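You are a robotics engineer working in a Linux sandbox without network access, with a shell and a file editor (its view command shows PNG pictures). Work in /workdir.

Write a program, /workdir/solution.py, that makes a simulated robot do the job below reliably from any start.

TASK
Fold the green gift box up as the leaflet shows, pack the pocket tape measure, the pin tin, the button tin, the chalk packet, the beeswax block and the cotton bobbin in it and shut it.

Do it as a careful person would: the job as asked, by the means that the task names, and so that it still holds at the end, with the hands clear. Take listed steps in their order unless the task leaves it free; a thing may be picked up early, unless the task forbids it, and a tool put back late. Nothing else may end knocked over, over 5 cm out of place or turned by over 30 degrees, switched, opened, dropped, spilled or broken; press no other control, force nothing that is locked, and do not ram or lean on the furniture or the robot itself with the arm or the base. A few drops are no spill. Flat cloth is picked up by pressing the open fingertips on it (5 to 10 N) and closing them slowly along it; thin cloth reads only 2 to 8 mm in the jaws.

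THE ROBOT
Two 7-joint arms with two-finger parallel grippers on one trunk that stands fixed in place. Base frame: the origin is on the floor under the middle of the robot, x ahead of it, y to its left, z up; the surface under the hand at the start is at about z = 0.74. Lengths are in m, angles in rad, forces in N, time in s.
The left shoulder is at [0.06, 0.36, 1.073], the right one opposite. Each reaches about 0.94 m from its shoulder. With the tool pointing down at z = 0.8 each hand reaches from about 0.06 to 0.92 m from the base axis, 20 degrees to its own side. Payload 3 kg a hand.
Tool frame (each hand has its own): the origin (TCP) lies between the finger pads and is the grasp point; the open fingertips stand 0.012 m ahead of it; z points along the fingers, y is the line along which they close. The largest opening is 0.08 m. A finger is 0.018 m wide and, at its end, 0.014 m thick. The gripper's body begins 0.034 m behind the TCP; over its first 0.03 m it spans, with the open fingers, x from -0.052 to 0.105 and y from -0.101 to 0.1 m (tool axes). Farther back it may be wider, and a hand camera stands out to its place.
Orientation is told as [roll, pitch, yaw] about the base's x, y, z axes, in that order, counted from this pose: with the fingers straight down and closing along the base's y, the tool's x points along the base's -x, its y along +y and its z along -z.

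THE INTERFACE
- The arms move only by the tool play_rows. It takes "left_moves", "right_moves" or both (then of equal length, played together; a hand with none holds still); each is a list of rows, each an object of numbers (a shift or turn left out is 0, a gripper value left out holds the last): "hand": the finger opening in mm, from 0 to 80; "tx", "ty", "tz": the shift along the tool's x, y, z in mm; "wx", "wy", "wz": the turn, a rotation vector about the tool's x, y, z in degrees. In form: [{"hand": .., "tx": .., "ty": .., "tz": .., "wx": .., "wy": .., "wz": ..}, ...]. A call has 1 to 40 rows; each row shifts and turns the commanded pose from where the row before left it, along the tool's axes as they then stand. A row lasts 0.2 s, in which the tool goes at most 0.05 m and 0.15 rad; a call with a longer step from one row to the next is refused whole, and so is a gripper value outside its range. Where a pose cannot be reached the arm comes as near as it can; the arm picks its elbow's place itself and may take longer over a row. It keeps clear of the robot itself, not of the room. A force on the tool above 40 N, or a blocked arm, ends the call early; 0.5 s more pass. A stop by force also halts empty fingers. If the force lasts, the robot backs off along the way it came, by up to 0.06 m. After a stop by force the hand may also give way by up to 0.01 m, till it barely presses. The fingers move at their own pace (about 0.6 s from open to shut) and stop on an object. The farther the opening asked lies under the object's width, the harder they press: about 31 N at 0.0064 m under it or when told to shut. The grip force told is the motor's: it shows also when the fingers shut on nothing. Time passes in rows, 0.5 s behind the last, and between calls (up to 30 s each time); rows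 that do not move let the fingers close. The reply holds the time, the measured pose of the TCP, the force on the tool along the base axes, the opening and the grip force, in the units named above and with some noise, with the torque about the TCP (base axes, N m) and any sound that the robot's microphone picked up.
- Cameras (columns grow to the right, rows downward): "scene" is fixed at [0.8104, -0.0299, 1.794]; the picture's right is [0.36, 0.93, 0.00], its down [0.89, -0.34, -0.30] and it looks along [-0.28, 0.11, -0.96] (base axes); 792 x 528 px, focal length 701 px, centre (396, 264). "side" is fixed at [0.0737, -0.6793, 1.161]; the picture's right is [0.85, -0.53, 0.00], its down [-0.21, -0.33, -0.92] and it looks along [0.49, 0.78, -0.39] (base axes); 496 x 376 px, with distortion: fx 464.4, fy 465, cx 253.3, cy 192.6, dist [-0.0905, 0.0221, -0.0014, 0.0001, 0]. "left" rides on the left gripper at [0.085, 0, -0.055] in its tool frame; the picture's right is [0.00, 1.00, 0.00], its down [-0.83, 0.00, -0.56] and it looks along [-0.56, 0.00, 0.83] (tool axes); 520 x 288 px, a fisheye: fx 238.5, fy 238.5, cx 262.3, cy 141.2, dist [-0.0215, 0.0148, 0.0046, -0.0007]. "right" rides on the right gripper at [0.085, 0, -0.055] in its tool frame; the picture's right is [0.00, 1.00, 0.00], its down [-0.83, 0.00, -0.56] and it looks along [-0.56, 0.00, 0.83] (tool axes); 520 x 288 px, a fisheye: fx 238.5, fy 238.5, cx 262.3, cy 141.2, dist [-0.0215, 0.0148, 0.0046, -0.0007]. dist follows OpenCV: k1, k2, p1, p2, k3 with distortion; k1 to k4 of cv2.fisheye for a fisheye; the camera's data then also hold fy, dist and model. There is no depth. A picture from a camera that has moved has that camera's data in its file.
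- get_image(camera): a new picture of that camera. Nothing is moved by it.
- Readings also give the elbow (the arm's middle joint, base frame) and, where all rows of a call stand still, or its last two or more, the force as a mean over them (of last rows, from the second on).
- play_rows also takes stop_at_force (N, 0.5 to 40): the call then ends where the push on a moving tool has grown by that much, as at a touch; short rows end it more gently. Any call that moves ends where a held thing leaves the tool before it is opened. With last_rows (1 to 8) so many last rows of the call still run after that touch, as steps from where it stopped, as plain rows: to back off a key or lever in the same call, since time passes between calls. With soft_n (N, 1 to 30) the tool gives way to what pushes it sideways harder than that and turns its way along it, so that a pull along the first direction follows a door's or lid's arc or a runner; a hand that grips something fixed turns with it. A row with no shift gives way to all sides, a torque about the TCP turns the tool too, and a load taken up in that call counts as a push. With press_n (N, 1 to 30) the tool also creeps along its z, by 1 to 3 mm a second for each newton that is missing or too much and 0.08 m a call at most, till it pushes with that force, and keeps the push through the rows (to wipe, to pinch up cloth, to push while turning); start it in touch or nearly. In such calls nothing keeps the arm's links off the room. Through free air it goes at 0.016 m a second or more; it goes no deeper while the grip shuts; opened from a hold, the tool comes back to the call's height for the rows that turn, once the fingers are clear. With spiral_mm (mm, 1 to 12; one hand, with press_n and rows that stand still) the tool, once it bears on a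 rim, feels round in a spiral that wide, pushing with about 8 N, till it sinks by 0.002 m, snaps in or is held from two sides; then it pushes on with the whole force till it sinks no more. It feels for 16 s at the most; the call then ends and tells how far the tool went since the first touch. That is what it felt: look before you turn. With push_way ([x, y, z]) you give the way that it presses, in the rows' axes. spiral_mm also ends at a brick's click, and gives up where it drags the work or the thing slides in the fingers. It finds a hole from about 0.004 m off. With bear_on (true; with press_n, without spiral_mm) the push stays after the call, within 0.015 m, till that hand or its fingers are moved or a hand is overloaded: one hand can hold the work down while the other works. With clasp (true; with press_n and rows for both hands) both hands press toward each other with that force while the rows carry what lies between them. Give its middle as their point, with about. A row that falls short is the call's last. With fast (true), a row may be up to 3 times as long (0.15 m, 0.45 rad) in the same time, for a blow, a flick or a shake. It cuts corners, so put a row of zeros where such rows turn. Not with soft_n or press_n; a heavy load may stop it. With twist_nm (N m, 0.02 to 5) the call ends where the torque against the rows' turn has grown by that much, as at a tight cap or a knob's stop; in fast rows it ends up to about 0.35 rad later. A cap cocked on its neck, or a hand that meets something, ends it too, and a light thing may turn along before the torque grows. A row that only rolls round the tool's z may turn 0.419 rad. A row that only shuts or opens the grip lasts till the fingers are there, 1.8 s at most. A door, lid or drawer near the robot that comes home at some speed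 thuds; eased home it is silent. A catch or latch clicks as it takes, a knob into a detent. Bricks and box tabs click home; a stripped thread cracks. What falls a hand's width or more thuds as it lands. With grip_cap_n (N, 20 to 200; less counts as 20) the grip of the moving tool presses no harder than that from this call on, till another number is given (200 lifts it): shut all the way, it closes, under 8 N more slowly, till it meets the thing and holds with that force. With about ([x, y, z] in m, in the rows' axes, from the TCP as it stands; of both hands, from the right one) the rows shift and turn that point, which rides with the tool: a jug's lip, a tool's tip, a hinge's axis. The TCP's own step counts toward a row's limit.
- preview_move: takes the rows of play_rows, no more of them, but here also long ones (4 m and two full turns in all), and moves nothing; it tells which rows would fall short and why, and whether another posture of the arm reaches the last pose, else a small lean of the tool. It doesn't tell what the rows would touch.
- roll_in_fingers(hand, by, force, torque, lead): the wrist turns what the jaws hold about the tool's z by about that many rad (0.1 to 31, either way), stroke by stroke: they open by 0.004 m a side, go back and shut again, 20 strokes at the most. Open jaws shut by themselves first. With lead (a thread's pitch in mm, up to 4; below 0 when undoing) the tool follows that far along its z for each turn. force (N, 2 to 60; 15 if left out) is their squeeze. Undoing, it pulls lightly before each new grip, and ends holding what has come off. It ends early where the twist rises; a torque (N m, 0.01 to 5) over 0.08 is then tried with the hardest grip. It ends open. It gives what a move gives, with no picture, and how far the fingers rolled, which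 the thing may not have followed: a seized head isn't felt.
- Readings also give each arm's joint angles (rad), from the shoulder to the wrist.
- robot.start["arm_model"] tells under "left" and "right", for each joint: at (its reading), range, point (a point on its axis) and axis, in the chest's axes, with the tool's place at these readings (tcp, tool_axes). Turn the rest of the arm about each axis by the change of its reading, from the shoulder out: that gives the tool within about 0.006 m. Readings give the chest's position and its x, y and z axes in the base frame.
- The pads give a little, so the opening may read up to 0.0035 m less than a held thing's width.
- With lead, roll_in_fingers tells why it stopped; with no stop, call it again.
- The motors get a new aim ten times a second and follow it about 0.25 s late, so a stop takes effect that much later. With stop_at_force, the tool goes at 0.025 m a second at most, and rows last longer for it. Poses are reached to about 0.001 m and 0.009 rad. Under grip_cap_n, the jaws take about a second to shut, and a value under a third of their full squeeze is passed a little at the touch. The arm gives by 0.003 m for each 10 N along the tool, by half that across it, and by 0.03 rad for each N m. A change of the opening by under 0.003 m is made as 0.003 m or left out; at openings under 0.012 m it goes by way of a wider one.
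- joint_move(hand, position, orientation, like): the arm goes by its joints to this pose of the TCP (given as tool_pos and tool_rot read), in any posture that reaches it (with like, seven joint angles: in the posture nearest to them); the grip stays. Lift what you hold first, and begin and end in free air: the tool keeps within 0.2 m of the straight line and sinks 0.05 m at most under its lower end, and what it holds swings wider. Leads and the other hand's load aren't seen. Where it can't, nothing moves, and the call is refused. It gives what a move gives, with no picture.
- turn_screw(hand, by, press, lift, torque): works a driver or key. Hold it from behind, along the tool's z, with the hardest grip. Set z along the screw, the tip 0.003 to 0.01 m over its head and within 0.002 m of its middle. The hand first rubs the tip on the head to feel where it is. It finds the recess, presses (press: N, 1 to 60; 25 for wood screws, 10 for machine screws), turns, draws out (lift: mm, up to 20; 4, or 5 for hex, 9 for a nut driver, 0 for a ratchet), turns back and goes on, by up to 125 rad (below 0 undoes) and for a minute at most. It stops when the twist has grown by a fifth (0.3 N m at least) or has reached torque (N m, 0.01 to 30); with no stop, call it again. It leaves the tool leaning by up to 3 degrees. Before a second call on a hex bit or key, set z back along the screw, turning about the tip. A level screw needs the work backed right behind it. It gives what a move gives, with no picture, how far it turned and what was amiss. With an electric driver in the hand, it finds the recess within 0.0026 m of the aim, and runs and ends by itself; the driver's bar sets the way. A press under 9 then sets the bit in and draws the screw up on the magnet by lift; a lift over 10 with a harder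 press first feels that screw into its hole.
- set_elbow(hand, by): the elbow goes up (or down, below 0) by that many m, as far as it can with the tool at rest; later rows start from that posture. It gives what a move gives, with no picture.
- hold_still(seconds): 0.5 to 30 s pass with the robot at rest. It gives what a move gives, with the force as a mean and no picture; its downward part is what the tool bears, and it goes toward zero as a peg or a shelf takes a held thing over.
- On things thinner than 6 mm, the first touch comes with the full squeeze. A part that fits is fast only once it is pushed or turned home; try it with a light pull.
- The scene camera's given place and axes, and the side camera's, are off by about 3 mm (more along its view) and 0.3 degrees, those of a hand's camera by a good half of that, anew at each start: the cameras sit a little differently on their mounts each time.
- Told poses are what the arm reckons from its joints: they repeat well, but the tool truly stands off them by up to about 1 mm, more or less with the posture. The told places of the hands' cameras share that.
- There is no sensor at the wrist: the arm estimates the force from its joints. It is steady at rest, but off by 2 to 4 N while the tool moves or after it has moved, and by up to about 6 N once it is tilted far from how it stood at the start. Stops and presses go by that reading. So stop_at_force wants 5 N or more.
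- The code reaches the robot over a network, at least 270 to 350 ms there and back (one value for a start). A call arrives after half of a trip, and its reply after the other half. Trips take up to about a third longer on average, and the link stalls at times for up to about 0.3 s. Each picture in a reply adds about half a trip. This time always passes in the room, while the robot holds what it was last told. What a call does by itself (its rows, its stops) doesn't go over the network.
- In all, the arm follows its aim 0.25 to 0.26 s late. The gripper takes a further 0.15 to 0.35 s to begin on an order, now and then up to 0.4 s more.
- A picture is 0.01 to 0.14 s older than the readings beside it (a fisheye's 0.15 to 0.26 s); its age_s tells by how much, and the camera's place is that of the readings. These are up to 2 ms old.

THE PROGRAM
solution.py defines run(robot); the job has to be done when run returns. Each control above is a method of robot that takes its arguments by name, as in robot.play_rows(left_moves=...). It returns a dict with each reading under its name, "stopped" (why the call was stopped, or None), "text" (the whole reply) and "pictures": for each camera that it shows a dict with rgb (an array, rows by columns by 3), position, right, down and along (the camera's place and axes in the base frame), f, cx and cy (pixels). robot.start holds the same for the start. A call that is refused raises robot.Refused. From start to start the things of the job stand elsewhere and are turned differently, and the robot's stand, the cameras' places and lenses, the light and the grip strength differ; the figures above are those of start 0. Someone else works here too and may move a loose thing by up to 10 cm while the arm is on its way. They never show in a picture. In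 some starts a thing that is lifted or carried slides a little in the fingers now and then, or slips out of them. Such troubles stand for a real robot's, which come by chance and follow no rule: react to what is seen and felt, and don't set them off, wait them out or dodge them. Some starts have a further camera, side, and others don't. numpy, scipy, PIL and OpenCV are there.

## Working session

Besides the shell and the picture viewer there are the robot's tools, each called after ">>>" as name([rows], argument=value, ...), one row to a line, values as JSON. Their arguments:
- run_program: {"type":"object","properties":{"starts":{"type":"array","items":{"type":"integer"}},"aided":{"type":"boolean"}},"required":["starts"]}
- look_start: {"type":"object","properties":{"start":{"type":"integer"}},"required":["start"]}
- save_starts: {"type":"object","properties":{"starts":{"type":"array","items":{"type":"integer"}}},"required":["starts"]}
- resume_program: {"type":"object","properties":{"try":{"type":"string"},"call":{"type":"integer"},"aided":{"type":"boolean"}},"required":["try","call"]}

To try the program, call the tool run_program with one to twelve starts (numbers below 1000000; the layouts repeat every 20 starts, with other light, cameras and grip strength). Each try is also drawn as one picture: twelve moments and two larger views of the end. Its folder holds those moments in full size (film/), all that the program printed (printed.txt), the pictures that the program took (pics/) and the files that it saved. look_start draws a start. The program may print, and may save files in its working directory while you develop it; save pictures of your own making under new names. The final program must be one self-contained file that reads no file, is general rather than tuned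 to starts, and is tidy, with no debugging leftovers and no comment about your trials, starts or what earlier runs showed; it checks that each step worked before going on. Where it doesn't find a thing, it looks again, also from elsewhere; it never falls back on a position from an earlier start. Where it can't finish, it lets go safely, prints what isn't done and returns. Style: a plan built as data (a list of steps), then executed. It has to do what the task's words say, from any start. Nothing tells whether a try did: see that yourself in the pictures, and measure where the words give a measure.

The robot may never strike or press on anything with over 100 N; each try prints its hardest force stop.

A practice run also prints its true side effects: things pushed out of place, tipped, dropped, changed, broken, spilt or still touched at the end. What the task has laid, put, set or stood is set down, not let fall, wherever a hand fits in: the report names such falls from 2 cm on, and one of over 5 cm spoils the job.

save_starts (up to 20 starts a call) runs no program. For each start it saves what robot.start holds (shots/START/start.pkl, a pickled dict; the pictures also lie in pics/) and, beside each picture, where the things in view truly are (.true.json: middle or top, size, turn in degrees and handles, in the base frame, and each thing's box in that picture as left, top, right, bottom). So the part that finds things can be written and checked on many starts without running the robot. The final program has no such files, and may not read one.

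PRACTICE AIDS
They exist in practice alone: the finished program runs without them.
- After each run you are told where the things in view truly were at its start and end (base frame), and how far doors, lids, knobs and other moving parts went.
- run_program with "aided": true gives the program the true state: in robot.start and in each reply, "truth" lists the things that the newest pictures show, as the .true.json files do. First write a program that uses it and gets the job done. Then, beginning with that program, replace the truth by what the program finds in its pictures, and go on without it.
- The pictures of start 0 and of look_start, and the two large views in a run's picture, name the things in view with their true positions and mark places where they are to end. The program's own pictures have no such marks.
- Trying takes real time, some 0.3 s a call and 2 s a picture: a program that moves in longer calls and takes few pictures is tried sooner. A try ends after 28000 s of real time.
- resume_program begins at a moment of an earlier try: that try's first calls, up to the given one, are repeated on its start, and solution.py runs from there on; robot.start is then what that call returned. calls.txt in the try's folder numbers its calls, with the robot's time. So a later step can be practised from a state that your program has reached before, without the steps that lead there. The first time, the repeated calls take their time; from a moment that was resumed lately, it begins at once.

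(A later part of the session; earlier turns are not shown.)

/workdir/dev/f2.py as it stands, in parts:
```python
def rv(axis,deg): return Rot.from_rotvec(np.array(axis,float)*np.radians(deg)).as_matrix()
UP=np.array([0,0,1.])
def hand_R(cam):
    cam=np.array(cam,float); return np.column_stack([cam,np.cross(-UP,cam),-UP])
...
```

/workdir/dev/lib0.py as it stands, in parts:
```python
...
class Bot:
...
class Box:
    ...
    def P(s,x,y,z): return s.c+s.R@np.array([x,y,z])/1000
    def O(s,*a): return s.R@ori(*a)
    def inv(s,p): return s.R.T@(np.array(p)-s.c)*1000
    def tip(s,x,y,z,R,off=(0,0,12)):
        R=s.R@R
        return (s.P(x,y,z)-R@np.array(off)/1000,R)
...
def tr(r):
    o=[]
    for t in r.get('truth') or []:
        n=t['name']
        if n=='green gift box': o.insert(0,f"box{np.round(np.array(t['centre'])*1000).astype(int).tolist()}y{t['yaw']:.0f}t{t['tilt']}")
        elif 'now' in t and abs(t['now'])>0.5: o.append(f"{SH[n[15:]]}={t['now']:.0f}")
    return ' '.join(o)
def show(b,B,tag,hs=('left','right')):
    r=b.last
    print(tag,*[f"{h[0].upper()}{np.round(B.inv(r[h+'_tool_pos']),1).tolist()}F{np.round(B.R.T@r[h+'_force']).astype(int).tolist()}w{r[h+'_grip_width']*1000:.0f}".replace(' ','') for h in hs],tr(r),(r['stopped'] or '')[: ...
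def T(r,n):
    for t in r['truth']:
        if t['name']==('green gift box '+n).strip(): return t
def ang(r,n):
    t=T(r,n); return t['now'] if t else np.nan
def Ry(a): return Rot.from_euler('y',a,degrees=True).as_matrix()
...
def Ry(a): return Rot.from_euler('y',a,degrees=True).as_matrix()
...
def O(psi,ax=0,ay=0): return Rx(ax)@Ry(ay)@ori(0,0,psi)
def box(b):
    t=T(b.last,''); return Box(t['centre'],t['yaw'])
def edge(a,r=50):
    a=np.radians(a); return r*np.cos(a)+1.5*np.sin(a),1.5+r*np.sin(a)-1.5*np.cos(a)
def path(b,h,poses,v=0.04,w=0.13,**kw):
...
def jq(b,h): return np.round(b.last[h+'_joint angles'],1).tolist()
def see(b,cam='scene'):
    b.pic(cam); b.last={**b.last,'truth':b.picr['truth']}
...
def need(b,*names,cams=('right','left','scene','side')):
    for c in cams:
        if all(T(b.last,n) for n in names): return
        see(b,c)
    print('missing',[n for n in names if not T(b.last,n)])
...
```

View /workdir/runs/035_start11/film.png

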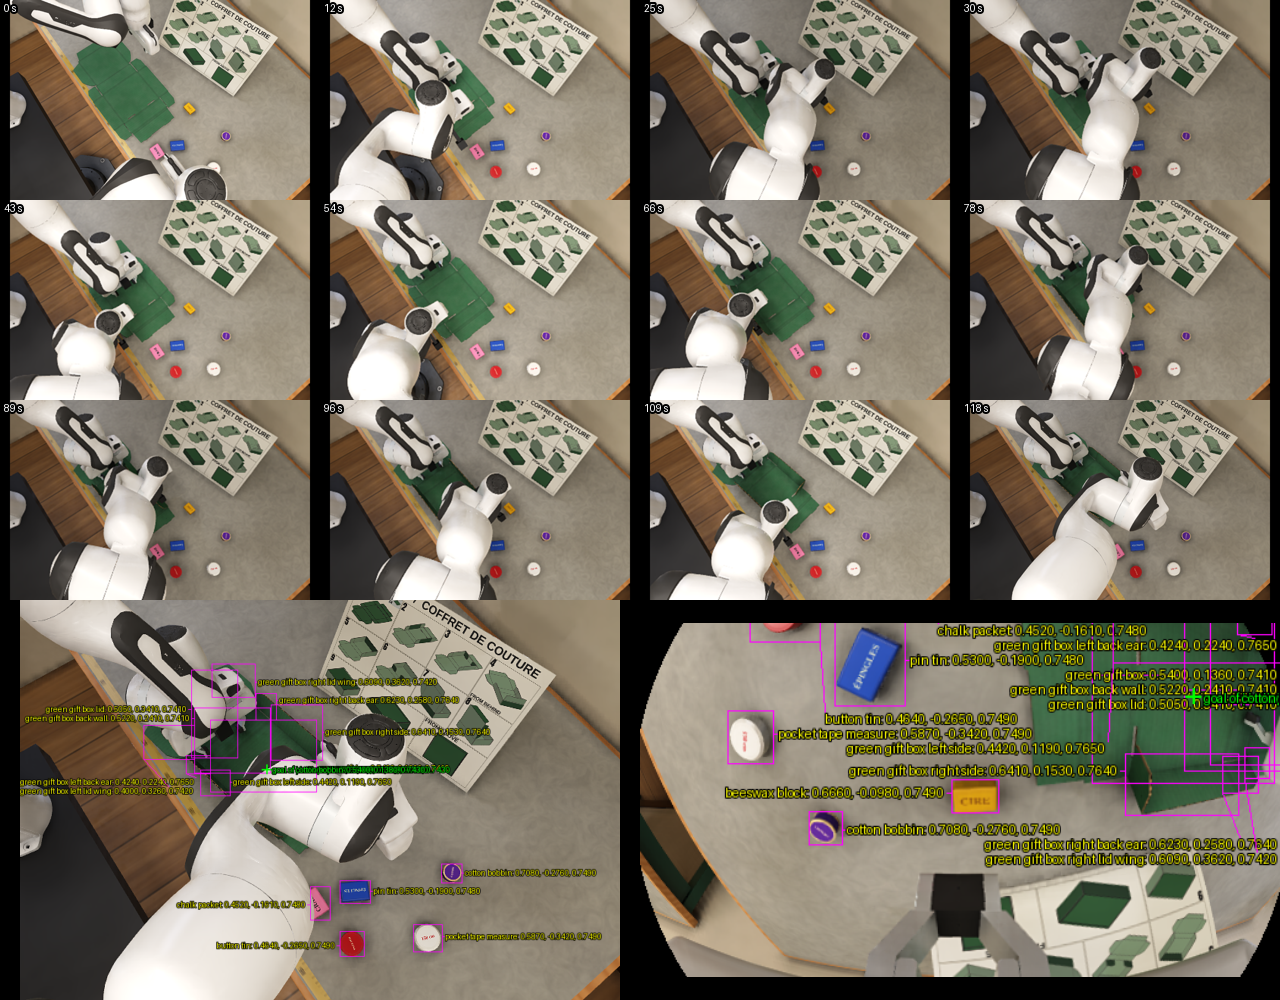

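```bash
cd /workdir; cat runs/035_start11/calls.txt | cut -c1-150 | tail -20; cat dev/kin.py dev/geo.py tmp/k3.py
```

```text
32 78.0 s play_rows
33 79.0 s play_rows
34 80.8 s play_rows
35 83.4 s play_rows
36 85.4 s play_rows
37 87.4 s play_rows
38 89.2 s play_rows
39 92.0 s play_rows
40 94.0 s play_rows
41 96.4 s play_rows
42 98.2 s play_rows
43 100.2 s play_rows
44 102.8 s play_rows
45 105.2 s play_rows
46 107.6 s play_rows
47 109.2 s play_rows
48 111.2 s play_rows
49 113.8 s play_rows
50 117.2 s play_rows
51 117.5 s get_image
import numpy as np,pickle
from scipy.spatial.transform import Rotation as Rot
def rod(a,t):
    K=np.array([[0,-a[2],a[1]],[a[2],0,-a[0]],[-a[1],a[0],0]]); return np.eye(3)+np.sin(t)*K+(1-np.cos(t))*K@K
class Arm:
    def __init__(s,start,h):
        m=start['arm_model'][h]; c=np.array(start['chest position'])
        s.at=np.array(m['at']); s.rng=np.array(m['range']); s.pt=np.array(m['point'])+c; s.ax=np.array(m['axis']); s.ax/=np.linalg.norm(s.ax,axis=1)[:,None]
        s.tcp=np.array(m['tcp'])+c; s.R=np.array(m['tool_axes']).T
    def fk(s,q):
        R=np.eye(3); t=np.zeros(3); P=[];A=[]
        for i in range(7):
            P.append(R@s.pt[i]+t); A.append(R@s.ax[i])
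            Ri=rod(s.ax[i],q[i]-s.at[i]); t=t+R@(s.pt[i]-Ri@s.pt[i]); R=R@Ri
        return R@s.tcp+t,R@s.R,np.array(P),np.array(A)
    def ik(s,q,p,R,it=30):
        q=q.copy()
        for _ in range(it):
            p0,R0,P,A=s.fk(q); e=np.r_[p-p0,Rot.from_matrix(R@R0.T).as_rotvec()*0.3]
            if np.linalg.norm(e)<1e-4: break
            J=np.vstack([np.cross(A,p0-P).T,A.T*0.3])
            free=np.ones(7)
            for k in range(3):
                Jf=J*free; dq=Jf.T@np.linalg.solve(Jf@Jf.T+1e-4*np.eye(6),e)
                bad=(q+dq<s.rng[:,0])|(q+dq>s.rng[:,1])
                if not (bad&(free>0)).any(): break
                free[bad]=0
            q=np.clip(q+dq*min(1,0.3/max(1e-9,abs(dq).max())),s.rng[:,0],s.rng[:,1])
        return q,np.linalg.norm(e)
    def follow(s,q,p,R,n=12):
        p0,R0,_,_=s.fk(q); rv=Rot.from_matrix(R0.T@R).as_rotvec()
        for k in range(1,n+1): q,e=s.ik(q,p0+(p-p0)*k/n,R0@Rot.from_rotvec(rv*k/n).as_matrix())
        return q,e
    def caps(s,q):
        p,R,P,A=s.fk(q); x,y,z=R.T
        return {'upper':(P[0],P[3],.065),'fore':(P[3],P[4],.06),'w6':(P[4]-A[5]*.06,P[4]+A[5]*.06,.05),'w7':(p-z*.25,p-z*.12,.048),
                'hand':(p-z*.07-y*.075,p-z*.07+y*.075,.035),'cam':(p-z*.065,p-z*.065+x*.09,.025),'fing':(p,p-z*.04,.02)}
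def segd(a,b,c,d):
    t=np.linspace(0,1,15)[:,None]; X=a+(b-a)*t; v=d-c; u=np.clip((X-c)@v/(v@v+1e-12),0,1)[:,None]
    return np.linalg.norm(X-c-v*u,axis=1).min()
def gap(c1,c2):
    return min((segd(a[0],a[1],b[0],b[1])-a[2]-b[2],k,l) for k,a in c1.items() for l,b in c2.items())
"""offline geometry: panels of the blank, sample points of the hand (mm)"""
import numpy as np
from scipy.spatial.transform import Rotation as Rot
def mirror(P): return [(-x,y) for x,y in P]
SIDE=[(91.5,-78.4),(141.5,-78.4),(141.5,78.4),(91.5,78.4)]
FE=[(94.5,-78.4),(94.5,-138),(130,-138),(140,-120),(140,-78.4)]
BE=[(94.5,78.4),(94.5,135),(130,135),(140,117),(140,78.4)]
WING=[(87.2,137),(110,146),(124,165),(129,187),(129,262),(113,278),(87.2,278)]
PAN={ # name: parent, hinge point, axis, outline
 'floor':(None,(0,0),(1,0),[(-91.5,-81.6),(91.5,-81.6),(91.5,81.6),(-91.5,81.6)]),
 'RS':('floor',(91.5,0),(0,-1),SIDE),'LS':('floor',(-91.5,0),(0,1),mirror(SIDE)),
 'RFE':('RS',(0,-78.4),(-1,0),FE),'LFE':('LS',(0,-78.4),(-1,0),mirror(FE)),
 'RBE':('RS',(0,78.4),(1,0),BE),'LBE':('LS',(0,78.4),(1,0),mirror(BE)),
 'FW':('floor',(0,-81.6),(-1,0),[(-92,-81.6),(92,-81.6),(92,-131.5),(-92,-131.5)]),
 'WT':('FW',(0,-131.5),(-1,0),[(-88,-131.5),(88,-131.5),(88,-138.2),(-88,-138.2)]),
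 'IW':('WT',(0,-138.2),(-1,0),[(-88,-138.2),(88,-138.2),(86,-187),(-86,-187)]),
 'BW':('floor',(0,81.7),(1,0),[(-92,81.7),(92,81.7),(92,131.7),(-92,131.7)]),
 'LID':('BW',(0,131.7),(1,0),[(-87.2,131.7),(87.2,131.7),(87.2,284.5),(-87.2,284.5)]),
 'RW':('LID',(87.2,0),(0,-1),WING),'LW':('LID',(-87.2,0),(0,1),mirror(WING)),
 'FL':('LID',(0,284.5),(1,0),[(-81,284.5),(81,284.5),(81,308),(71,326),(-71,326),(-81,308)])}
def frames(A):
    F={}
    for n,(par,p,ax,_) in PAN.items():
        R=Rot.from_rotvec(np.radians(A.get(n,0))*np.array([*ax,0.])).as_matrix(); p=np.array([*p,1.5]); t=p-R@p
        F[n]=(R,t) if par is None else (F[par][0]@R,F[par][0]@t+F[par][1])
    return F
def polydist(P,X):
    P=np.array(P,float); Q=np.roll(P,-1,0); V=Q-P; D=X[:,None]-P
    u=np.clip((D*V).sum(-1)/(V*V).sum(-1),0,1); d=np.linalg.norm(D-u[...,None]*V,axis=-1).min(1)
    cr=V[:,0]*D[...,1]-V[:,1]*D[...,0]; ins=(cr>=0).all(1)|(cr<=0).all(1)
    return np.where(ins,0,d)
def frus(z0,z1,a,b,step=5):
    o=[]
    for t in np.linspace(0,1,int(abs(z1-z0)/step)+2):
        x0,x1,y0,y1=np.array(a)*(1-t)+np.array(b)*t
        xs=np.linspace(x0,x1,int(abs(x1-x0)/step)+2); ys=np.linspace(y0,y1,int(abs(y1-y0)/step)+2)
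        X,Y=np.meshgrid(xs,ys); m=np.ones(X.shape,bool)
        if 0<t<1: m[1:-1,1:-1]=False
        o.append(np.c_[X[m],Y[m],np.full(m.sum(),z0+(z1-z0)*t)])
    return np.vstack(o)
BODY={'body':frus(-34,-100,(-20,20,-100,100),(-32,32,-101,101)),'black':frus(-44,-85,(-52,-25,-20,20),(-52,-25,-20,20)),
      'cam':np.vstack([frus(-46,-78,(72,105,-20,20),(72,105,-20,20)),np.linspace((30,0,-92),(85,0,-68),15)]),'wrist':frus(-100,-250,(-45,45,-45,45),(-45,45,-45,45),10)}
def hand(w):
    o=dict(BODY)
    for s,n in((1,'f+'),(-1,'f-')):
        o[n]=np.vstack([frus(12,-10,(-9,9,s*w/2,s*(w/2+14)),(-9,9,s*w/2,s*(w/2+14)),3),frus(-10,-34,(-9,9,s*w/2,s*(w/2+14)),(-10.5,10.5,s*w/2,s*(w/2+26)),3)])
    return o
def clear(A,p,R,w,lim=8):
    """p (mm), R in the box frame -> near pairs"""
    F=frames(A); o=[]
    for k,X in hand(w).items():
        X=X@R.T+p
        if X[:,2].min()<lim: o.append((k,'table',round(X[:,2].min(),1)))
        for n,(Rp,t) in F.items():
            L=(X-t)@Rp; m=abs(L[:,2]-1.5)<lim+2
            if m.any():
                d=np.hypot(polydist(PAN[n][3],L[m,:2]),L[m,2]-1.5).min()-1.5
                if d<lim: o.append((k,n,round(d,1)))
    return [(a,b,float(c)) for a,b,c in o]
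def handgap(p1,R1,w1,p2,R2,w2):
    from scipy.spatial import cKDTree
    H2={k:cKDTree(X@R2.T+p2) for k,X in hand(w2).items()}
    return min((round(float(t.query(X[::2]@R1.T+p1)[0].min())),k,l) for k,X in hand(w1).items() for l,t in H2.items())
import sys; sys.path.insert(0,'dev')
from kin import *
import geo
exec(open('dev/lib0.py').read())
np.set_printoptions(precision=2,suppress=True)
st=pickle.load(open('shots/2/start.pkl','rb')); AR={'left':Arm(st,'left'),'right':Arm(st,'right')}
def solve(h,p,R,psi,q3=0.6):
    A=AR[h]; q=np.array([0,0.3,q3,2.2,0,0.6,0]); p0=np.array([0.45,0.25 if h=='left' else -0.2,0.95]); q,_=A.ik(q,p0,ori())
    for k in (0.5,1): q,_=A.follow(q,p0,ori(0,0,psi*k))
    return A.follow(q,p,R)
def ev(B,l,r,A={}):
    Q={};P={}
    for h,(x,y,z,psi,ax,ay,w) in (('left',l),('right',r)):
        R=Rx(ax)@Ry(ay)@ori(0,0,psi); p,Rw=B.tip(x,y,z,R); Q[h],e=solve(h,p,Rw,psi); P[h]=(B.inv(p),R,w)
        if e>0.002: print('  short',h,e)
    g=gap(*[{k:v for k,v in AR[h].caps(Q[h]).items()} for h in('left','right')])
    c=[AR[h].caps(Q[h]) for h in('left','right')]
    g=min((round((segd(a[0],a[1],b[0],b[1])-a[2]-b[2])*1000),k,l) for k,a in c[0].items() for l,b in c[1].items() if k in('fore','w6','upper','w7') or l in('fore','w6','upper','w7'))
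    print(l,r,g,geo.handgap(*P['left'],*P['right']),Q['left'],Q['right'])
if __name__=='__main__':
  for c in ((0.44,0.12),(0.52,0.17),(0.55,0.28)):
    B=Box(c,0); print(c)
    ev(B,(62,0,25,-180,0,0,0),(-50,0,0,0,0,-25,60))
    ev(B,(62,0,25,-180,-10,0,0),(-50,0,0,0,0,-25,60))
    ev(B,(62,15,25,-180,-10,10,0),(-50,-15,0,0,0,-25,60))
    ev(B,(50,0,0,-180,0,0,60),(-62,0,25,0,10,-25,0))
    ev(B,(50,15,0,-180,0,0,60),(-62,-15,25,0,10,-25,0))
    ev(B,(150,15,5,-180,-10,10,0),(-50,-15,0,0,0,-25,60))
    ev(B,(50,15,0,-180,0,0,60),(-150,-15,5,0,10,-10,0))
```

```bash
cd /workdir; cat > dev/e24.py <<'EOF'
def run(robot):
    b=Bot(robot); see(b,'side'); see(b,'right'); see(b,'left'); B=box(b); show(b,B,'s'); print(jq(b,'left'),jq(b,'right'),b.last['left_elbow'],b.last['right_elbow'])
    h='right'; sx=sy=-1; s=72; r=40
    ey=np.array([0,sy,0.]); R=rv(np.cross(UP,ey),12)@hand_R(ey); z=25
    def at(a,r=r): return B.tip(sx*(91.5+35/np.tan(np.radians(s))-r*np.sin(np.radians(a))),sy*(78.4+r*np.cos(np.radians(a))),z,R)
    for a in (-30,-22,-14,-6,2,10):
        path(b,h,[at(a)]); show(b,B,a)
        if b.last['stopped']: break
    see(b,'side'); see(b,'right'); see(b,'left')
EOF
cat dev/lib0.py dev/f2.py dev/e24.py > solution.py
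```

```text
(no output)
```

>>> resume_program(try="035_start11", call=45, aided=true)

```text
start 11: the program ran to its end; ended at 114 s after 12 calls; force stops 0; side effects: gift box lid is still touched; gift box left front ear is still touched; picture: runs/036_start11/film.png
truly, at the start (base frame, m): green gift box middle [0.501, 0.095, 0.741], turned 2.0 degrees; pocket tape measure middle [0.587, -0.342, 0.749], turned -22.0 degrees; green gift box inside top [0.501, 0.097, 0.743], turned 2.0 degrees; pin tin middle [0.53, -0.19, 0.748], turned 149.0 degrees; button tin middle [0.464, -0.265, 0.749], turned -102.0 degrees; chalk packet middle [0.452, -0.161, 0.748], turned 87.0 degrees; beeswax block middle [0.666, -0.098, 0.749], turned 93.0 degrees; cotton bobbin middle [0.708, -0.276, 0.749], turned 39.0 degrees; green gift box right back ear middle [0.614, 0.205, 0.741], turned to 0.0 degrees (shut 90.0, open 0.0); green gift box right side middle [0.618, 0.099, 0.741], turned to 0.0 degrees (shut 90.0, open 0.0); green gift box back wall middle [0.497, 0.202, 0.741], turned to -0.0 degrees (shut 90.0, open 0.0); green gift box right lid wing middle [0.6, 0.31, 0.741], turned to 0.0 degrees (shut 90.0, open 0.0); green gift box right front ear middle [0.621, -0.008, 0.741], turned to -0.0 degrees (shut 90.0, open 0.0); green gift box lid middle [0.494, 0.304, 0.741], turned to 0.0 degrees (shut 90.0, open 0.0); green gift box front wall middle [0.504, -0.011, 0.741], turned to -0.0 degrees (shut 90.0, open 0.0); green gift box wall top middle [0.505, -0.04, 0.741], turned to -0.0 degrees (shut 90.0, open 0.0)
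truly, at the end (base frame, m): green gift box middle [0.504, 0.096, 0.742], turned 2.0 degrees; pocket tape measure middle [0.587, -0.342, 0.749], turned -22.0 degrees; green gift box inside top [0.504, 0.097, 0.743], turned 2.0 degrees; pin tin middle [0.53, -0.19, 0.748], turned 149.0 degrees; button tin middle [0.464, -0.265, 0.749], turned -102.0 degrees; chalk packet middle [0.452, -0.161, 0.748], turned 87.0 degrees; beeswax block middle [0.666, -0.098, 0.749], turned 93.0 degrees; cotton bobbin middle [0.708, -0.276, 0.749], turned 39.0 degrees; green gift box left front ear middle [0.426, -0.014, 0.766], turned to 14.1 degrees (shut 90.0, open 0.0); green gift box back wall middle [0.5, 0.202, 0.741], turned to -0.1 degrees (shut 90.0, open 0.0); green gift box lid middle [0.496, 0.304, 0.741], turned to 0.1 degrees (shut 90.0, open 0.0); green gift box left back ear middle [0.41, 0.198, 0.766], turned to -1.0 degrees (shut 90.0, open 0.0); green gift box front wall middle [0.509, -0.011, 0.742], turned to 0.0 degrees (shut 90.0, open 0.0); green gift box wall top middle [0.51, -0.039, 0.742], turned to 0.9 degrees (shut 90.0, open 0.0); green gift box right back ear middle [0.603, 0.206, 0.764], turned to -1.2 degrees (shut 90.0, open 0.0); green gift box inner wall middle [0.511, -0.067, 0.742], turned to 0.2 degrees (shut 90.0, open 0.0)
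truly, parts that move: green gift box right back ear turns from 90 (shut) to 0 (open) degrees: 0 at the start, -1.4 to 0 on the way, -1.2 at the end; green gift box right side turns from 90 (shut) to 0 (open) degrees: 0 at the start, 0 to 136.5 on the way, 65.5 at the end; green gift box back wall turns from 90 (shut) to 0 (open) degrees: -0 at the start, -0.1 to 0.2 on the way, -0.1 at the end; green gift box right lid wing turns from 90 (shut) to 0 (open) degrees: 0 at the start, 0 to 0.1 on the way, 0.1 at the end; green gift box right front ear turns from 90 (shut) to 0 (open) degrees: -0 at the start, -1.4 to 154.8 on the way, 79.9 at the end; green gift box lid turns from 90 (shut) to 0 (open) degrees: 0 at the start, 0 to 0.5 on the way, 0.1 at the end; green gift box front wall turns from 90 (shut) to 0 (open) degrees: -0 at the start, -0.9 to -0 on the way, 0 at the end; green gift box wall top turns from 90 (shut) to 0 (open) degrees: -0 at the start, -0 to 0.9 on the way, 0.9 at the end
s L[0.4,146.1,16.8]F[-4,-2,27]w80 R[-129.2,-110.2,36.3]F[-2,-1,0]w0 box[504, 96, 742]y2t0 LFE=-1 LBE=-1 RBE=-1 LS=72 
[-0.1, 0.5, 0.4, 2.5, 0.8, 0.2, -2.1] [0.4, 0.4, 0.4, 2.5, 0.2, 0.1, -1.1] [0.2751, 0.3549, 1.319] [0.23, -0.2471, 1.328]
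-30 L[0.4,146.1,16.8]F[-4,-1,27]w80 R[-122.7,-115.9,36.8]F[-2,1,0]w0 box[504, 96, 742]y2t0 LFE=2 LBE=-1 RBE=-1 LS=72 
-22 L[0.4,146.1,16.8]F[-4,-1,27]w80 R[-118.4,-118.0,37.4]F[-3,0,0]w0 box[504, 96, 742]y2t0 LFE=6 LBE=-1 RBE=-1 LS=74 
-14 L[0.4,146.1,16.9]F[-3,-1,27]w80 R[-112.0,-120.2,36.7]F[-2,1,1]w0 box[504, 96, 742]y2t0 LFE=8 LBE=-1 RBE=-1 WT=1 LS=81 
-6 L[0.4,146.1,16.8]F[-3,-1,27]w80 R[-107.0,-120.9,37.4]F[-2,0,0]w0 box[504, 96, 742]y2t0 LFE=10 LBE=-1 RBE=-1 WT=1 
2 L[0.4,146.1,16.9]F[-3,-1,27]w80 R[-101.1,-120.9,37.0]F[-1,0,0]w0 box[504, 96, 742]y2t0 LFE=12 LBE=-1 WT=1 RBE=-1 
10 L[0.5,146.1,16.8]F[-4,0,27]w80 R[-96.5,-120.7,37.6]F[-2,0,2]w0 box[504, 96, 742]y2t0 LFE=14 LBE=-1 WT=1 RBE=-1
```

```bash
cd /workdir; cat >> dev/f2.py <<'EOF'
def ear(b,h,sx,sy,top=150,s=74,B=None,logs=(15,40,90,120)):
    B=B or box(b); nm=('left','right')[sx>0]+(' front',' back')[sy>0]+' ear'
    S=np.radians(s); u=np.array([sx*np.cos(S),0,np.sin(S)]); n=np.array([-sx*np.sin(S),0,np.cos(S)]); e=np.array([0,sy,0.])
    def at(a,away=0):
        r=np.interp(a,[50,110],[50,42]); A=np.radians(a); ln=np.interp(a,[40,130],[22,-15])
        d=e*np.cos(A)+n*np.sin(A); m=e*np.sin(A)-n*np.cos(A)
        R=Ry(sx*ln)@O(0); l=R.T@m; off=np.array([9*np.tanh(-l[0]*4),14*np.tanh(-l[1]*4),12])
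        p=np.array([sx*91.5,sy*78.4,1.5])+u*np.interp(a,[30,90],[22,14])+d*r+m*(1.5+away)
        return B.tip(*p,R,off)
    p=at(0,22); path(b,h,[(p[0]+[0,0,0.06],p[1],0),p]); need(b,'',nm,cams=(h,'scene')); o=[]; cur=0
    for t in (*logs,top):
        path(b,h,[at(a) for a in np.linspace(cur,t,int((t-cur)/8)+2)]); cur=t; o.append(f"[{t} {tr(b.last)[22:]} F{np.round(b.last[h+'_force']).tolist()}]")
    p=at(75,14); path(b,h,[at(a) for a in np.arange(cur,80,-15)]+[p,(p[0]+[0,0,0.06],p[1])]); print(nm,*o,'REST',tr(b.last))
EOF
sed -i "s/abs(t\['now'\])>0.5/abs(t['now'])>2.5/" dev/lib0.py
cat > dev/e24.py <<'EOF'
def run(robot):
    b=Bot(robot); see(b,'right'); B=box(b)
    path(b,'right',[(B.P(100,-150,130),O(0))])
    ear(b,'right',1,-1); ear(b,'right',-1,-1)
    path(b,'right',[(box(b).P(0,-150,170),O(0))]); see(b,'right'); show(b,B,'end')
EOF
cat dev/lib0.py dev/f2.py dev/e24.py > solution.py
```

```text
(no output)
```

>>> resume_program(try="035_start11", call=39, aided=true)

```text
start 11: the program ran to its end; ended at 127 s after 18 calls; force stops 0; side effects: gift box lid is still touched; picture: runs/037_start11/film.png
truly, at the start (base frame, m): green gift box middle [0.501, 0.095, 0.741], turned 2.0 degrees; pocket tape measure middle [0.587, -0.342, 0.749], turned -22.0 degrees; green gift box inside top [0.501, 0.097, 0.743], turned 2.0 degrees; pin tin middle [0.53, -0.19, 0.748], turned 149.0 degrees; button tin middle [0.464, -0.265, 0.749], turned -102.0 degrees; chalk packet middle [0.452, -0.161, 0.748], turned 87.0 degrees; beeswax block middle [0.666, -0.098, 0.749], turned 93.0 degrees; cotton bobbin middle [0.708, -0.276, 0.749], turned 39.0 degrees; green gift box right back ear middle [0.614, 0.205, 0.741], turned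 to 0.0 degrees (shut 90.0, open 0.0); green gift box right side middle [0.618, 0.099, 0.741], turned to 0.0 degrees (shut 90.0, open 0.0); green gift box back wall middle [0.497, 0.202, 0.741], turned to -0.0 degrees (shut 90.0, open 0.0); green gift box right lid wing middle [0.6, 0.31, 0.741], turned to 0.0 degrees (shut 90.0, open 0.0); green gift box right front ear middle [0.621, -0.008, 0.741], turned to -0.0 degrees (shut 90.0, open 0.0); green gift box lid middle [0.494, 0.304, 0.741], turned to 0.0 degrees (shut 90.0, open 0.0); green gift box front wall middle [0.504, -0.011, 0.741], turned to -0.0 degrees (shut 90.0, open 0.0); green gift box wall top middle [0.505, -0.04, 0.741], turned to -0.0 degrees (shut 90.0, open 0.0)
truly, at the end (base frame, m): green gift box middle [0.505, 0.096, 0.742], turned 2.0 degrees; pocket tape measure middle [0.587, -0.342, 0.749], turned -22.0 degrees; green gift box inside top [0.505, 0.097, 0.743], turned 2.0 degrees; pin tin middle [0.53, -0.19, 0.748], turned 149.0 degrees; button tin middle [0.464, -0.265, 0.749], turned -102.0 degrees; chalk packet middle [0.452, -0.161, 0.748], turned 87.0 degrees; beeswax block middle [0.666, -0.098, 0.749], turned 93.0 degrees; cotton bobbin middle [0.708, -0.276, 0.749], turned 39.0 degrees; green gift box back wall middle [0.5, 0.202, 0.741], turned to -0.0 degrees (shut 90.0, open 0.0); green gift box lid middle [0.496, 0.304, 0.741], turned to 0.0 degrees (shut 90.0, open 0.0); green gift box right back ear middle [0.602, 0.206, 0.764], turned to -1.2 degrees (shut 90.0, open 0.0); green gift box left back ear middle [0.4, 0.198, 0.765], turned to -1.0 degrees (shut 90.0, open 0.0); green gift box right lid wing middle [0.602, 0.312, 0.742], turned to 0.1 degrees (shut 90.0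, open 0.0); green gift box left lid wing middle [0.39, 0.303, 0.742], turned to 0.1 degrees (shut 90.0, open 0.0); green gift box lid flap middle [0.492, 0.401, 0.741], turned to 0.0 degrees (shut 90.0, open 0.0); green gift box right front ear middle [0.583, 0.014, 0.776], turned to 77.5 degrees (shut 90.0, open 0.0)
truly, parts that move: green gift box right back ear turns from 90 (shut) to 0 (open) degrees: 0 at the start, -1.4 to 0 on the way, -1.2 at the end; green gift box right side turns from 90 (shut) to 0 (open) degrees: 0 at the start, 0 to 136.5 on the way, 70.2 at the end; green gift box back wall turns from 90 (shut) to 0 (open) degrees: -0 at the start, -0 to 0.2 on the way, -0 at the end; green gift box right lid wing turns from 90 (shut) to 0 (open) degrees: 0 at the start, 0 to 0.1 on the way, 0.1 at the end; green gift box right front ear turns from 90 (shut) to 0 (open) degrees: -0 at the start, -1.4 to 149.9 on the way, 77.5 at the end; green gift box lid turns from 90 (shut) to 0 (open) degrees: 0 at the start, 0 to 0.5 on the way, 0 at the end; green gift box front wall turns from 90 (shut) to 0 (open) degrees: -0 at the start, -0 to -0 on the way, 0 at the end; green gift box wall top turns from 90 (shut) to 0 (open) degrees: -0 at the start, -0 to -0 on the way, -0 at the end
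right front ear [15 RFE=16 F[2.0, 0.0, -2.0]] [40 RFE=39 F[1.0, -1.0, 1.0]] [90 RFE=98 RS=84 F[0.0, -0.0, 0.0]] [120 RFE=120 RS=77 F[-2.0, 2.0, 1.0]] [150 RFE=150 RS=70 F[-3.0, 0.0, -0.0]] REST box[505, 96, 742]y2t0 RFE=78
left front ear [15 LFE=16 F[-1.0, 0.0, 0.0]] [40 LFE=39 F[-0.0, -0.0, 0.0]] [90 LFE=98 LS=87 F[1.0, 0.0, 2.0]] [120 LFE=121 LS=80 F[-1.0, -1.0, 0.0]] [150 LFE=149 LS=74 F[0.0, -0.0, -0.0]] REST box[505, 96, 742]y2t0 LFE=78
end L[-0.5,146.0,16.8]F[-4,-1,27]w80 R[1.1,-150.4,169.8]F[0,-1,-1]w0 box[505, 96, 742]y2t0 RFE=78
```

```bash
cd /workdir; cat > dev/e25.py <<'EOF'
def A3(b): return ' '.join(f"{k}{ang(b.last,n):.0f}" for k,n in (('F','front wall'),('T','wall top'),('I','inner wall'),('e','right front ear'),('e','left front ear'),('s','right side'),('s','left side')) if T(b.last,n))
def run(robot):
    b=Bot(robot); see(b,'right'); B=box(b); h='right'; L=105.4; pre=4.5
    off=np.array([0,14,12])
    def pose(y,z,ln=0): return B.tip(0,y,z,Ry(ln)@O(0),off)
    path(b,h,[(*pose(-195,60),0),pose(-192,5)]); need(b,'','front wall','wall top','inner wall',cams=('right','side','scene')); f0=B.R.T@b.last[h+'_force']
    def log(t):
        f=B.R.T@b.last[h+'_force']-f0; print(t,A3(b),f"F{f[1]:.0f},{f[2]:.0f}",np.round(B.inv(T(b.last,'')['centre'])).tolist())
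    path(b,h,[pose(-190,-0.7),pose(-187+pre,-0.7),pose(-187+pre,0.7)],v=0.0015); log(0)
    def at(a):
        x,z=edge(a,L); return pose(-81.6-x+np.interp(a,[0,10,40,60],[pre,pre+2,pre+2,2]),z+np.interp(a,[35,80],[0.7,-14]),np.interp(a,[0.5,4.5,55,80],[0,18,18,0]))
    cur=0
    for t in (6,20,40,60,80):
        path(b,h,[at(a) for a in np.linspace(cur,t,int((t-cur)/(0.7 if t<7 else 2.5))+2)[1:]]); cur=t; log(t)
    for y,z in ((-85,90),(-72,88),(-60,84),(-50,76),(-42,66),(-38,56)):
        path(b,h,[pose(y,z)],v=0.005); log((y,z))
    see(b,'side'); see(b,'left'); see(b,'right')
EOF
cat dev/lib0.py dev/f2.py dev/e25.py > solution.py; tail -3 runs/037_start11/calls.txt
```

```text
55 125.2 s play_rows
56 126.7 s play_rows
57 127.0 s get_image
```

>>> resume_program(try="037_start11", call=56, aided=true)

```text
start 11: the program ran to its end; ended at 154 s after 17 calls; force stops 0; side effects: gift box inner is still touched; gift box lid is still touched; picture: runs/038_start11/film.png
truly, at the start (base frame, m): green gift box middle [0.501, 0.095, 0.741], turned 2.0 degrees; pocket tape measure middle [0.587, -0.342, 0.749], turned -22.0 degrees; green gift box inside top [0.501, 0.097, 0.743], turned 2.0 degrees; pin tin middle [0.53, -0.19, 0.748], turned 149.0 degrees; button tin middle [0.464, -0.265, 0.749], turned -102.0 degrees; chalk packet middle [0.452, -0.161, 0.748], turned 87.0 degrees; beeswax block middle [0.666, -0.098, 0.749], turned 93.0 degrees; cotton bobbin middle [0.708, -0.276, 0.749], turned 39.0 degrees; green gift box right back ear middle [0.614, 0.205, 0.741], turned to 0.0 degrees (shut 90.0, open 0.0); green gift box right side middle [0.618, 0.099, 0.741], turned to 0.0 degrees (shut 90.0, open 0.0); green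 gift box back wall middle [0.497, 0.202, 0.741], turned to -0.0 degrees (shut 90.0, open 0.0); green gift box right lid wing middle [0.6, 0.31, 0.741], turned to 0.0 degrees (shut 90.0, open 0.0); green gift box right front ear middle [0.621, -0.008, 0.741], turned to -0.0 degrees (shut 90.0, open 0.0); green gift box lid middle [0.494, 0.304, 0.741], turned to 0.0 degrees (shut 90.0, open 0.0); green gift box front wall middle [0.504, -0.011, 0.741], turned to -0.0 degrees (shut 90.0, open 0.0); green gift box wall top middle [0.505, -0.04, 0.741], turned to -0.0 degrees (shut 90.0, open 0.0)
truly, at the end (base frame, m): green gift box middle [0.505, 0.096, 0.741], turned 2.0 degrees; pocket tape measure middle [0.587, -0.342, 0.749], turned -22.0 degrees; green gift box inside top [0.505, 0.098, 0.743], turned 2.0 degrees; pin tin middle [0.53, -0.19, 0.748], turned 149.0 degrees; button tin middle [0.464, -0.265, 0.749], turned -102.0 degrees; chalk packet middle [0.452, -0.161, 0.748], turned 87.0 degrees; beeswax block middle [0.666, -0.098, 0.749], turned 93.0 degrees; cotton bobbin middle [0.708, -0.276, 0.749], turned 39.0 degrees; green gift box inner wall middle [0.507, 0.054, 0.8], turned to 13.8 degrees (shut 90.0, open 0.0); green gift box wall top middle [0.508, 0.028, 0.792], turned to 50.9 degrees (shut 90.0, open 0.0); green gift box back wall middle [0.5, 0.203, 0.741], turned to -0.0 degrees (shut 90.0, open 0.0); green gift box front wall middle [0.508, 0.02, 0.766], turned to 101.0 degrees (shut 90.0, open 0.0); green gift box lid middle [0.496, 0.304, 0.741], turned to 0.0 degrees (shut 90.0, open 0.0); green gift box right front ear middle [0.588, 0.043, 0.772], turned to 135.9 degrees (shut 90.0, open 0.0); green gift box left front ear middle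 [0.427, 0.036, 0.772], turned to 135.9 degrees (shut 90.0, open 0.0); green gift box right back ear middle [0.6, 0.207, 0.765], turned to -1.2 degrees (shut 90.0, open 0.0)
truly, parts that move: green gift box right back ear turns from 90 (shut) to 0 (open) degrees: 0 at the start, -1.2 to 0 on the way, -1.2 at the end; green gift box right side turns from 90 (shut) to 0 (open) degrees: 0 at the start, 0 to 84.4 on the way, 70.2 at the end; green gift box back wall turns from 90 (shut) to 0 (open) degrees: -0 at the start, -0 to 0.9 on the way, -0 at the end; green gift box right lid wing turns from 90 (shut) to 0 (open) degrees: 0 at the start, 0 to 0.1 on the way, 0.1 at the end; green gift box right front ear turns from 90 (shut) to 0 (open) degrees: -0 at the start, -1.2 to 149.9 on the way, 135.9 at the end; green gift box lid turns from 90 (shut) to 0 (open) degrees: 0 at the start, 0 to 0 on the way, 0 at the end; green gift box front wall turns from 90 (shut) to 0 (open) degrees: -0 at the start, -0 to 101.2 on the way, 101 at the end; green gift box wall top turns from 90 (shut) to 0 (open) degrees: -0 at the start, -0 to 50.9 on the way, 50.9 at the end
0 F0 T-0 I-0 F-8,-0 [0.0, 0.0, 2.0]
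6 F3 T1 I1 F-7,-2 [0.0, 0.0, 3.0]
20 F11 T9 I8 F-6,-2 [0.0, 0.0, 2.0]
40 F30 T12 I11 e78 F-5,-1 [0.0, 0.0, 1.0]
60 F48 T12 I11 e78 F-3,1 [0.0, 0.0, 2.0]
80 F73 T8 I7 e82 e82 F-2,-2 [0.0, 0.0, 2.0]
(-85, 90) F82 T7 I6 e86 e86 F-1,1 [0.0, 0.0, 2.0]
(-72, 88) F91 T7 I6 e94 e94 F-1,1 [0.0, 0.0, 2.0]
(-60, 84) F97 T10 I8 e108 e110 F-2,2 [0.0, 0.0, 1.0]
(-50, 76) F99 T22 I13 e115 e116 F1,5 [0.0, 0.0, 1.0]
(-42, 66) F100 T39 I13 e124 e124 F0,6 [0.0, 0.0, 1.0]
(-38, 56) F101 T48 I14 e134 e134 F-0,14 [0.0, 0.0, 1.0]
```

```bash
cd /workdir; ls runs/038_start11/pics; cat tmp/mont.py; tail -19 runs/038_start11/calls.txt | tr '\n' ';'
```

```text
080_right.json
080_right.png
097_side.json
097_side.png
098_left.json
098_left.png
099_right.json
099_right.png
import cv2,numpy as np
for k in range(4):
    ims=[]
    for s in range(k*6,min(20,k*6+6)):
        im=cv2.imread(f'shots/{s}/pics/000_scene.png'); im=cv2.resize(im,(792,528)); cv2.putText(im,str(s),(10,40),0,1.2,(0,0,255),3); ims.append(im)
    while len(ims)<6: ims.append(np.zeros_like(ims[0]))
    cv2.imwrite(f'tmp/m{k}.jpg',np.vstack([np.hstack(ims[i:i+2]) for i in (0,2,4)]))
55 125.2 s play_rows;56 126.7 s play_rows;57 127.0 s get_image;58 129.0 s play_rows;59 132.0 s play_rows;60 134.6 s play_rows;61 136.6 s play_rows;62 139.2 s play_rows;63 141.8 s play_rows;64 144.4 s play_rows;65 145.8 s play_rows;66 147.2 s play_rows;67 148.6 s play_rows;68 150.0 s play_rows;69 151.4 s play_rows;70 152.8 s play_rows;71 153.1 s get_image;72 153.5 s get_image;73 154.0 s get_image;
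```

```bash
cd /workdir; cat > tmp/v.py <<'EOF'
import sys,glob,cv2,numpy as np
run=sorted(glob.glob('/workdir/runs/%s*'%sys.argv[1]))[-1]
fs=sorted(glob.glob(run+'/pics/*.png'))
sel=sys.argv[2:]
if len(sel)==1 and sel[0].startswith('-'): fs=fs[int(sel[0]):]
elif sel: fs=[f for f in fs if any(s in f.split('/')[-1] for s in sel)]
ims=[]
for f in fs:
    im=cv2.imread(f); s=760/im.shape[1]; im=cv2.resize(im,None,fx=s,fy=s,interpolation=cv2.INTER_CUBIC); im=(255*(im/255.)**0.75).astype(np.uint8)
    cv2.putText(im,f.split('/')[-1][:-4],(5,20),0,0.6,(0,0,255),2); ims.append(im)
rows=[]
for i in range(0,len(ims),2):
    p=ims[i:i+2]; H=max(x.shape[0] for x in p); r=np.zeros((H,1520,3),np.uint8)
    for k,x in enumerate(p): r[:x.shape[0],k*760:k*760+760]=x[:,:760]
    rows.append(r)
cv2.imwrite('/workdir/tmp/a.jpg',np.vstack(rows))
EOF
python3 tmp/v.py 038 -3
```

```text
(no output)
```

View /workdir/tmp/a.jpg

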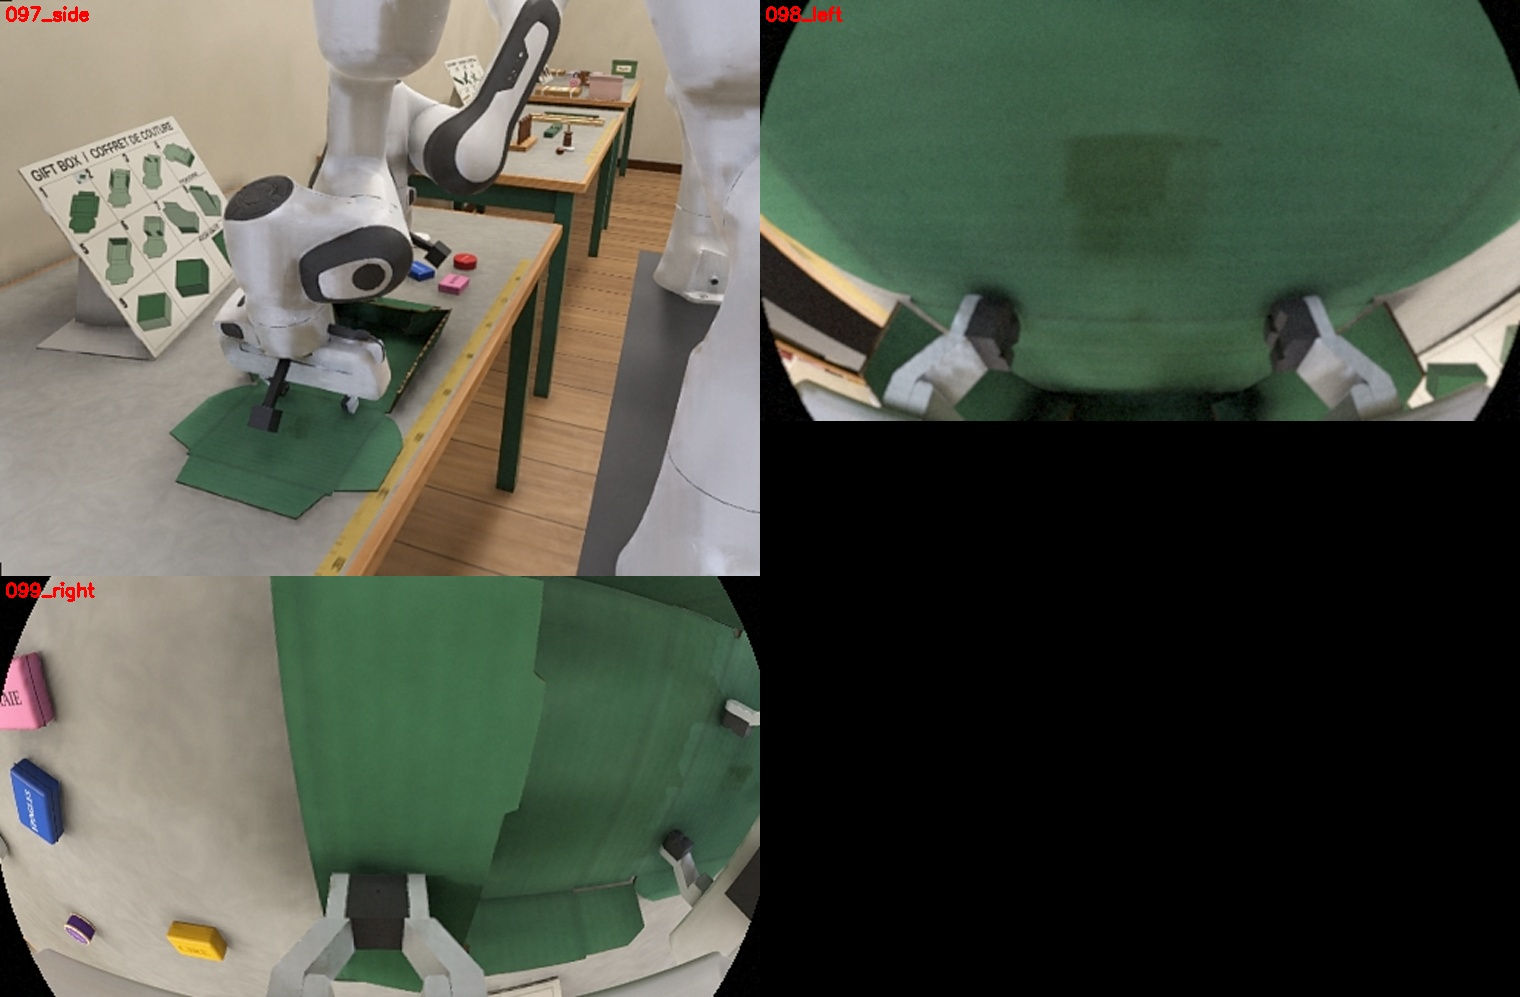

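```bash
cd /workdir; cat > dev/e26.py <<'EOF'
def run(robot):
    b=Bot(robot); see(b,'right'); B=box(b); h='right'; lean=18; ey=np.array([0,-1.,0]); R=rv(np.cross(UP,ey),lean)@hand_R(ey)
    out=np.array([1.,0,0]); off=np.array([0,-np.sign(R[:,1]@out)*14,12])
    def at(a,r=42,away=0):
        x,z=edge(a,r); return B.tip(91.5+x+away,0,z+9*np.sin(np.radians(lean)),R,off)
    def S(): return ' '.join(f"{ang(b.last,n):.0f}" for n in('right side','right front ear','right back ear','front wall','back wall'))+f" F{np.round(b.last[h+'_force']).tolist()}"
    p=at(60,42,12); path(b,h,[(p[0]+[0,0,0.06],p[1]),p]); need(b,'right side','right front ear','right back ear'); print(S())
    for top,hold,n in ((144,20,1),(144,0,4),(152,0,1),(158,0,1),(164,0,1),(170,0,1)):
        for k in range(n):
            path(b,h,[at(a) for a in np.linspace(70,top,12)])
            if hold: b.last=robot.hold_still(seconds=hold)
            s=S(); path(b,h,[at(a) for a in np.linspace(top,70,8)]+[p])
        print(top,hold,n,s,'->',S())
    b.last=robot.hold_still(seconds=30); print(S())
EOF
cat dev/lib0.py dev/f2.py dev/e26.py > solution.py
```

```text
(no output)
```

>>> resume_program(try="035_start11", call=39, aided=true)

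```text
start 11: the program ran to its end; ended at 198 s after 22 calls; force stops 0; side effects: gift box lid is still touched; picture: runs/039_start11/film.png
truly, at the start (base frame, m): green gift box middle [0.501, 0.095, 0.741], turned 2.0 degrees; pocket tape measure middle [0.587, -0.342, 0.749], turned -22.0 degrees; green gift box inside top [0.501, 0.097, 0.743], turned 2.0 degrees; pin tin middle [0.53, -0.19, 0.748], turned 149.0 degrees; button tin middle [0.464, -0.265, 0.749], turned -102.0 degrees; chalk packet middle [0.452, -0.161, 0.748], turned 87.0 degrees; beeswax block middle [0.666, -0.098, 0.749], turned 93.0 degrees; cotton bobbin middle [0.708, -0.276, 0.749], turned 39.0 degrees; green gift box right back ear middle [0.614, 0.205, 0.741], turned to 0.0 degrees (shut 90.0, open 0.0); green gift box right side middle [0.618, 0.099, 0.741], turned to 0.0 degrees (shut 90.0, open 0.0); green gift box back wall middle [0.497, 0.202, 0.741], turned to -0.0 degrees (shut 90.0, open 0.0); green gift box right lid wing middle [0.6, 0.31, 0.741], turned to 0.0 degrees (shut 90.0, open 0.0); green gift box right front ear middle [0.621, -0.008, 0.741], turned to -0.0 degrees (shut 90.0, open 0.0); green gift box lid middle [0.494, 0.304, 0.741], turned to 0.0 degrees (shut 90.0, open 0.0); green gift box front wall middle [0.504, -0.011, 0.741], turned to -0.0 degrees (shut 90.0, open 0.0); green gift box wall top middle [0.505, -0.04, 0.741], turned to -0.0 degrees (shut 90.0, open 0.0)
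truly, at the end (base frame, m): green gift box middle [0.505, 0.096, 0.742], turned 2.0 degrees; pocket tape measure middle [0.587, -0.342, 0.749], turned -22.0 degrees; green gift box inside top [0.505, 0.097, 0.743], turned 2.0 degrees; pin tin middle [0.53, -0.19, 0.748], turned 149.0 degrees; button tin middle [0.464, -0.265, 0.749], turned -102.0 degrees; chalk packet middle [0.452, -0.161, 0.748], turned 87.0 degrees; beeswax block middle [0.666, -0.098, 0.749], turned 93.0 degrees; cotton bobbin middle [0.708, -0.276, 0.749], turned 39.0 degrees; green gift box back wall middle [0.5, 0.202, 0.741], turned to -0.0 degrees (shut 90.0, open 0.0); green gift box right side middle [0.599, 0.1, 0.767], turned to 84.1 degrees (shut 90.0, open 0.0); green gift box lid middle [0.496, 0.304, 0.741], turned to 0.0 degrees (shut 90.0, open 0.0); green gift box right back ear middle [0.595, 0.206, 0.766], turned to -1.5 degrees (shut 90.0, open 0.0); green gift box left back ear middle [0.401, 0.198, 0.765], turned to -0.9 degrees (shut 90.0, open 0.0); green gift box right front ear middle [0.604, -0.008, 0.766], turned to -1.4 degrees (shut 90.0, open 0.0); green gift box right lid wing middle [0.602, 0.312, 0.742], turned to 0.1 degrees (shut 90.0, open 0.0); green gift box left lid wing middle [0.39, 0.303, 0.742], turned to 0.1 degrees (shut 90.0, open 0.0)
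truly, parts that move: green gift box right back ear turns from 90 (shut) to 0 (open) degrees: 0 at the start, -7.5 to 0 on the way, -1.5 at the end; green gift box right side turns from 90 (shut) to 0 (open) degrees: 0 at the start, 0 to 141.8 on the way, 84.1 at the end; green gift box back wall turns from 90 (shut) to 0 (open) degrees: -0 at the start, -0 to -0 on the way, -0 at the end; green gift box right lid wing turns from 90 (shut) to 0 (open) degrees: 0 at the start, 0 to 0.1 on the way, 0.1 at the end; green gift box right front ear turns from 90 (shut) to 0 (open) degrees: -0 at the start, -7.5 to -0 on the way, -1.4 at the end; green gift box lid turns from 90 (shut) to 0 (open) degrees: 0 at the start, 0 to 0 on the way, 0 at the end; green gift box front wall turns from 90 (shut) to 0 (open) degrees: -0 at the start, -0 to -0 on the way, -0 at the end; green gift box wall top turns from 90 (shut) to 0 (open) degrees: -0 at the start, -0 to -0 on the way, -0 at the end
71 -1 -1 nan -0 F[-1.0, 2.0, 0.0]
144 20 1 138 -4 -4 nan -0 F[3.0, 0.0, 5.0] -> 82 -1 -1 nan -0 F[-1.0, -0.0, -1.0]
144 0 4 137 -2 -2 nan -0 F[-0.0, -3.0, 6.0] -> 82 -1 -1 nan -0 F[-0.0, -0.0, -2.0]
152 0 1 139 -4 -4 nan -0 F[5.0, -0.0, 9.0] -> 82 -1 -1 nan -0 F[-1.0, 0.0, -1.0]
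158 0 1 140 -5 -5 nan -0 F[4.0, -1.0, 13.0] -> 83 -1 -1 nan -0 F[-0.0, 1.0, -1.0]
164 0 1 141 -6 -6 nan -0 F[4.0, -2.0, 18.0] -> 84 -1 -1 nan -0 F[-0.0, 0.0, -1.0]
170 0 1 142 -8 -8 nan -0 F[2.0, -3.0, 24.0] -> 84 -1 -2 nan -0 F[-1.0, 1.0, -1.0]
84 -1 -2 nan -0 F[-1.0, 1.0, -1.0]
```

```bash
cd /workdir; sed -i 's/for top,hold,n in .*/for top,hold,n in ((146,2,1),(146,4,1),(146,8,1),(146,16,1),(146,30,1),(146,30,2),(146,30,4)):/' dev/e26.py; cat dev/lib0.py dev/f2.py dev/e26.py > solution.py
```

```text
(no output)
```

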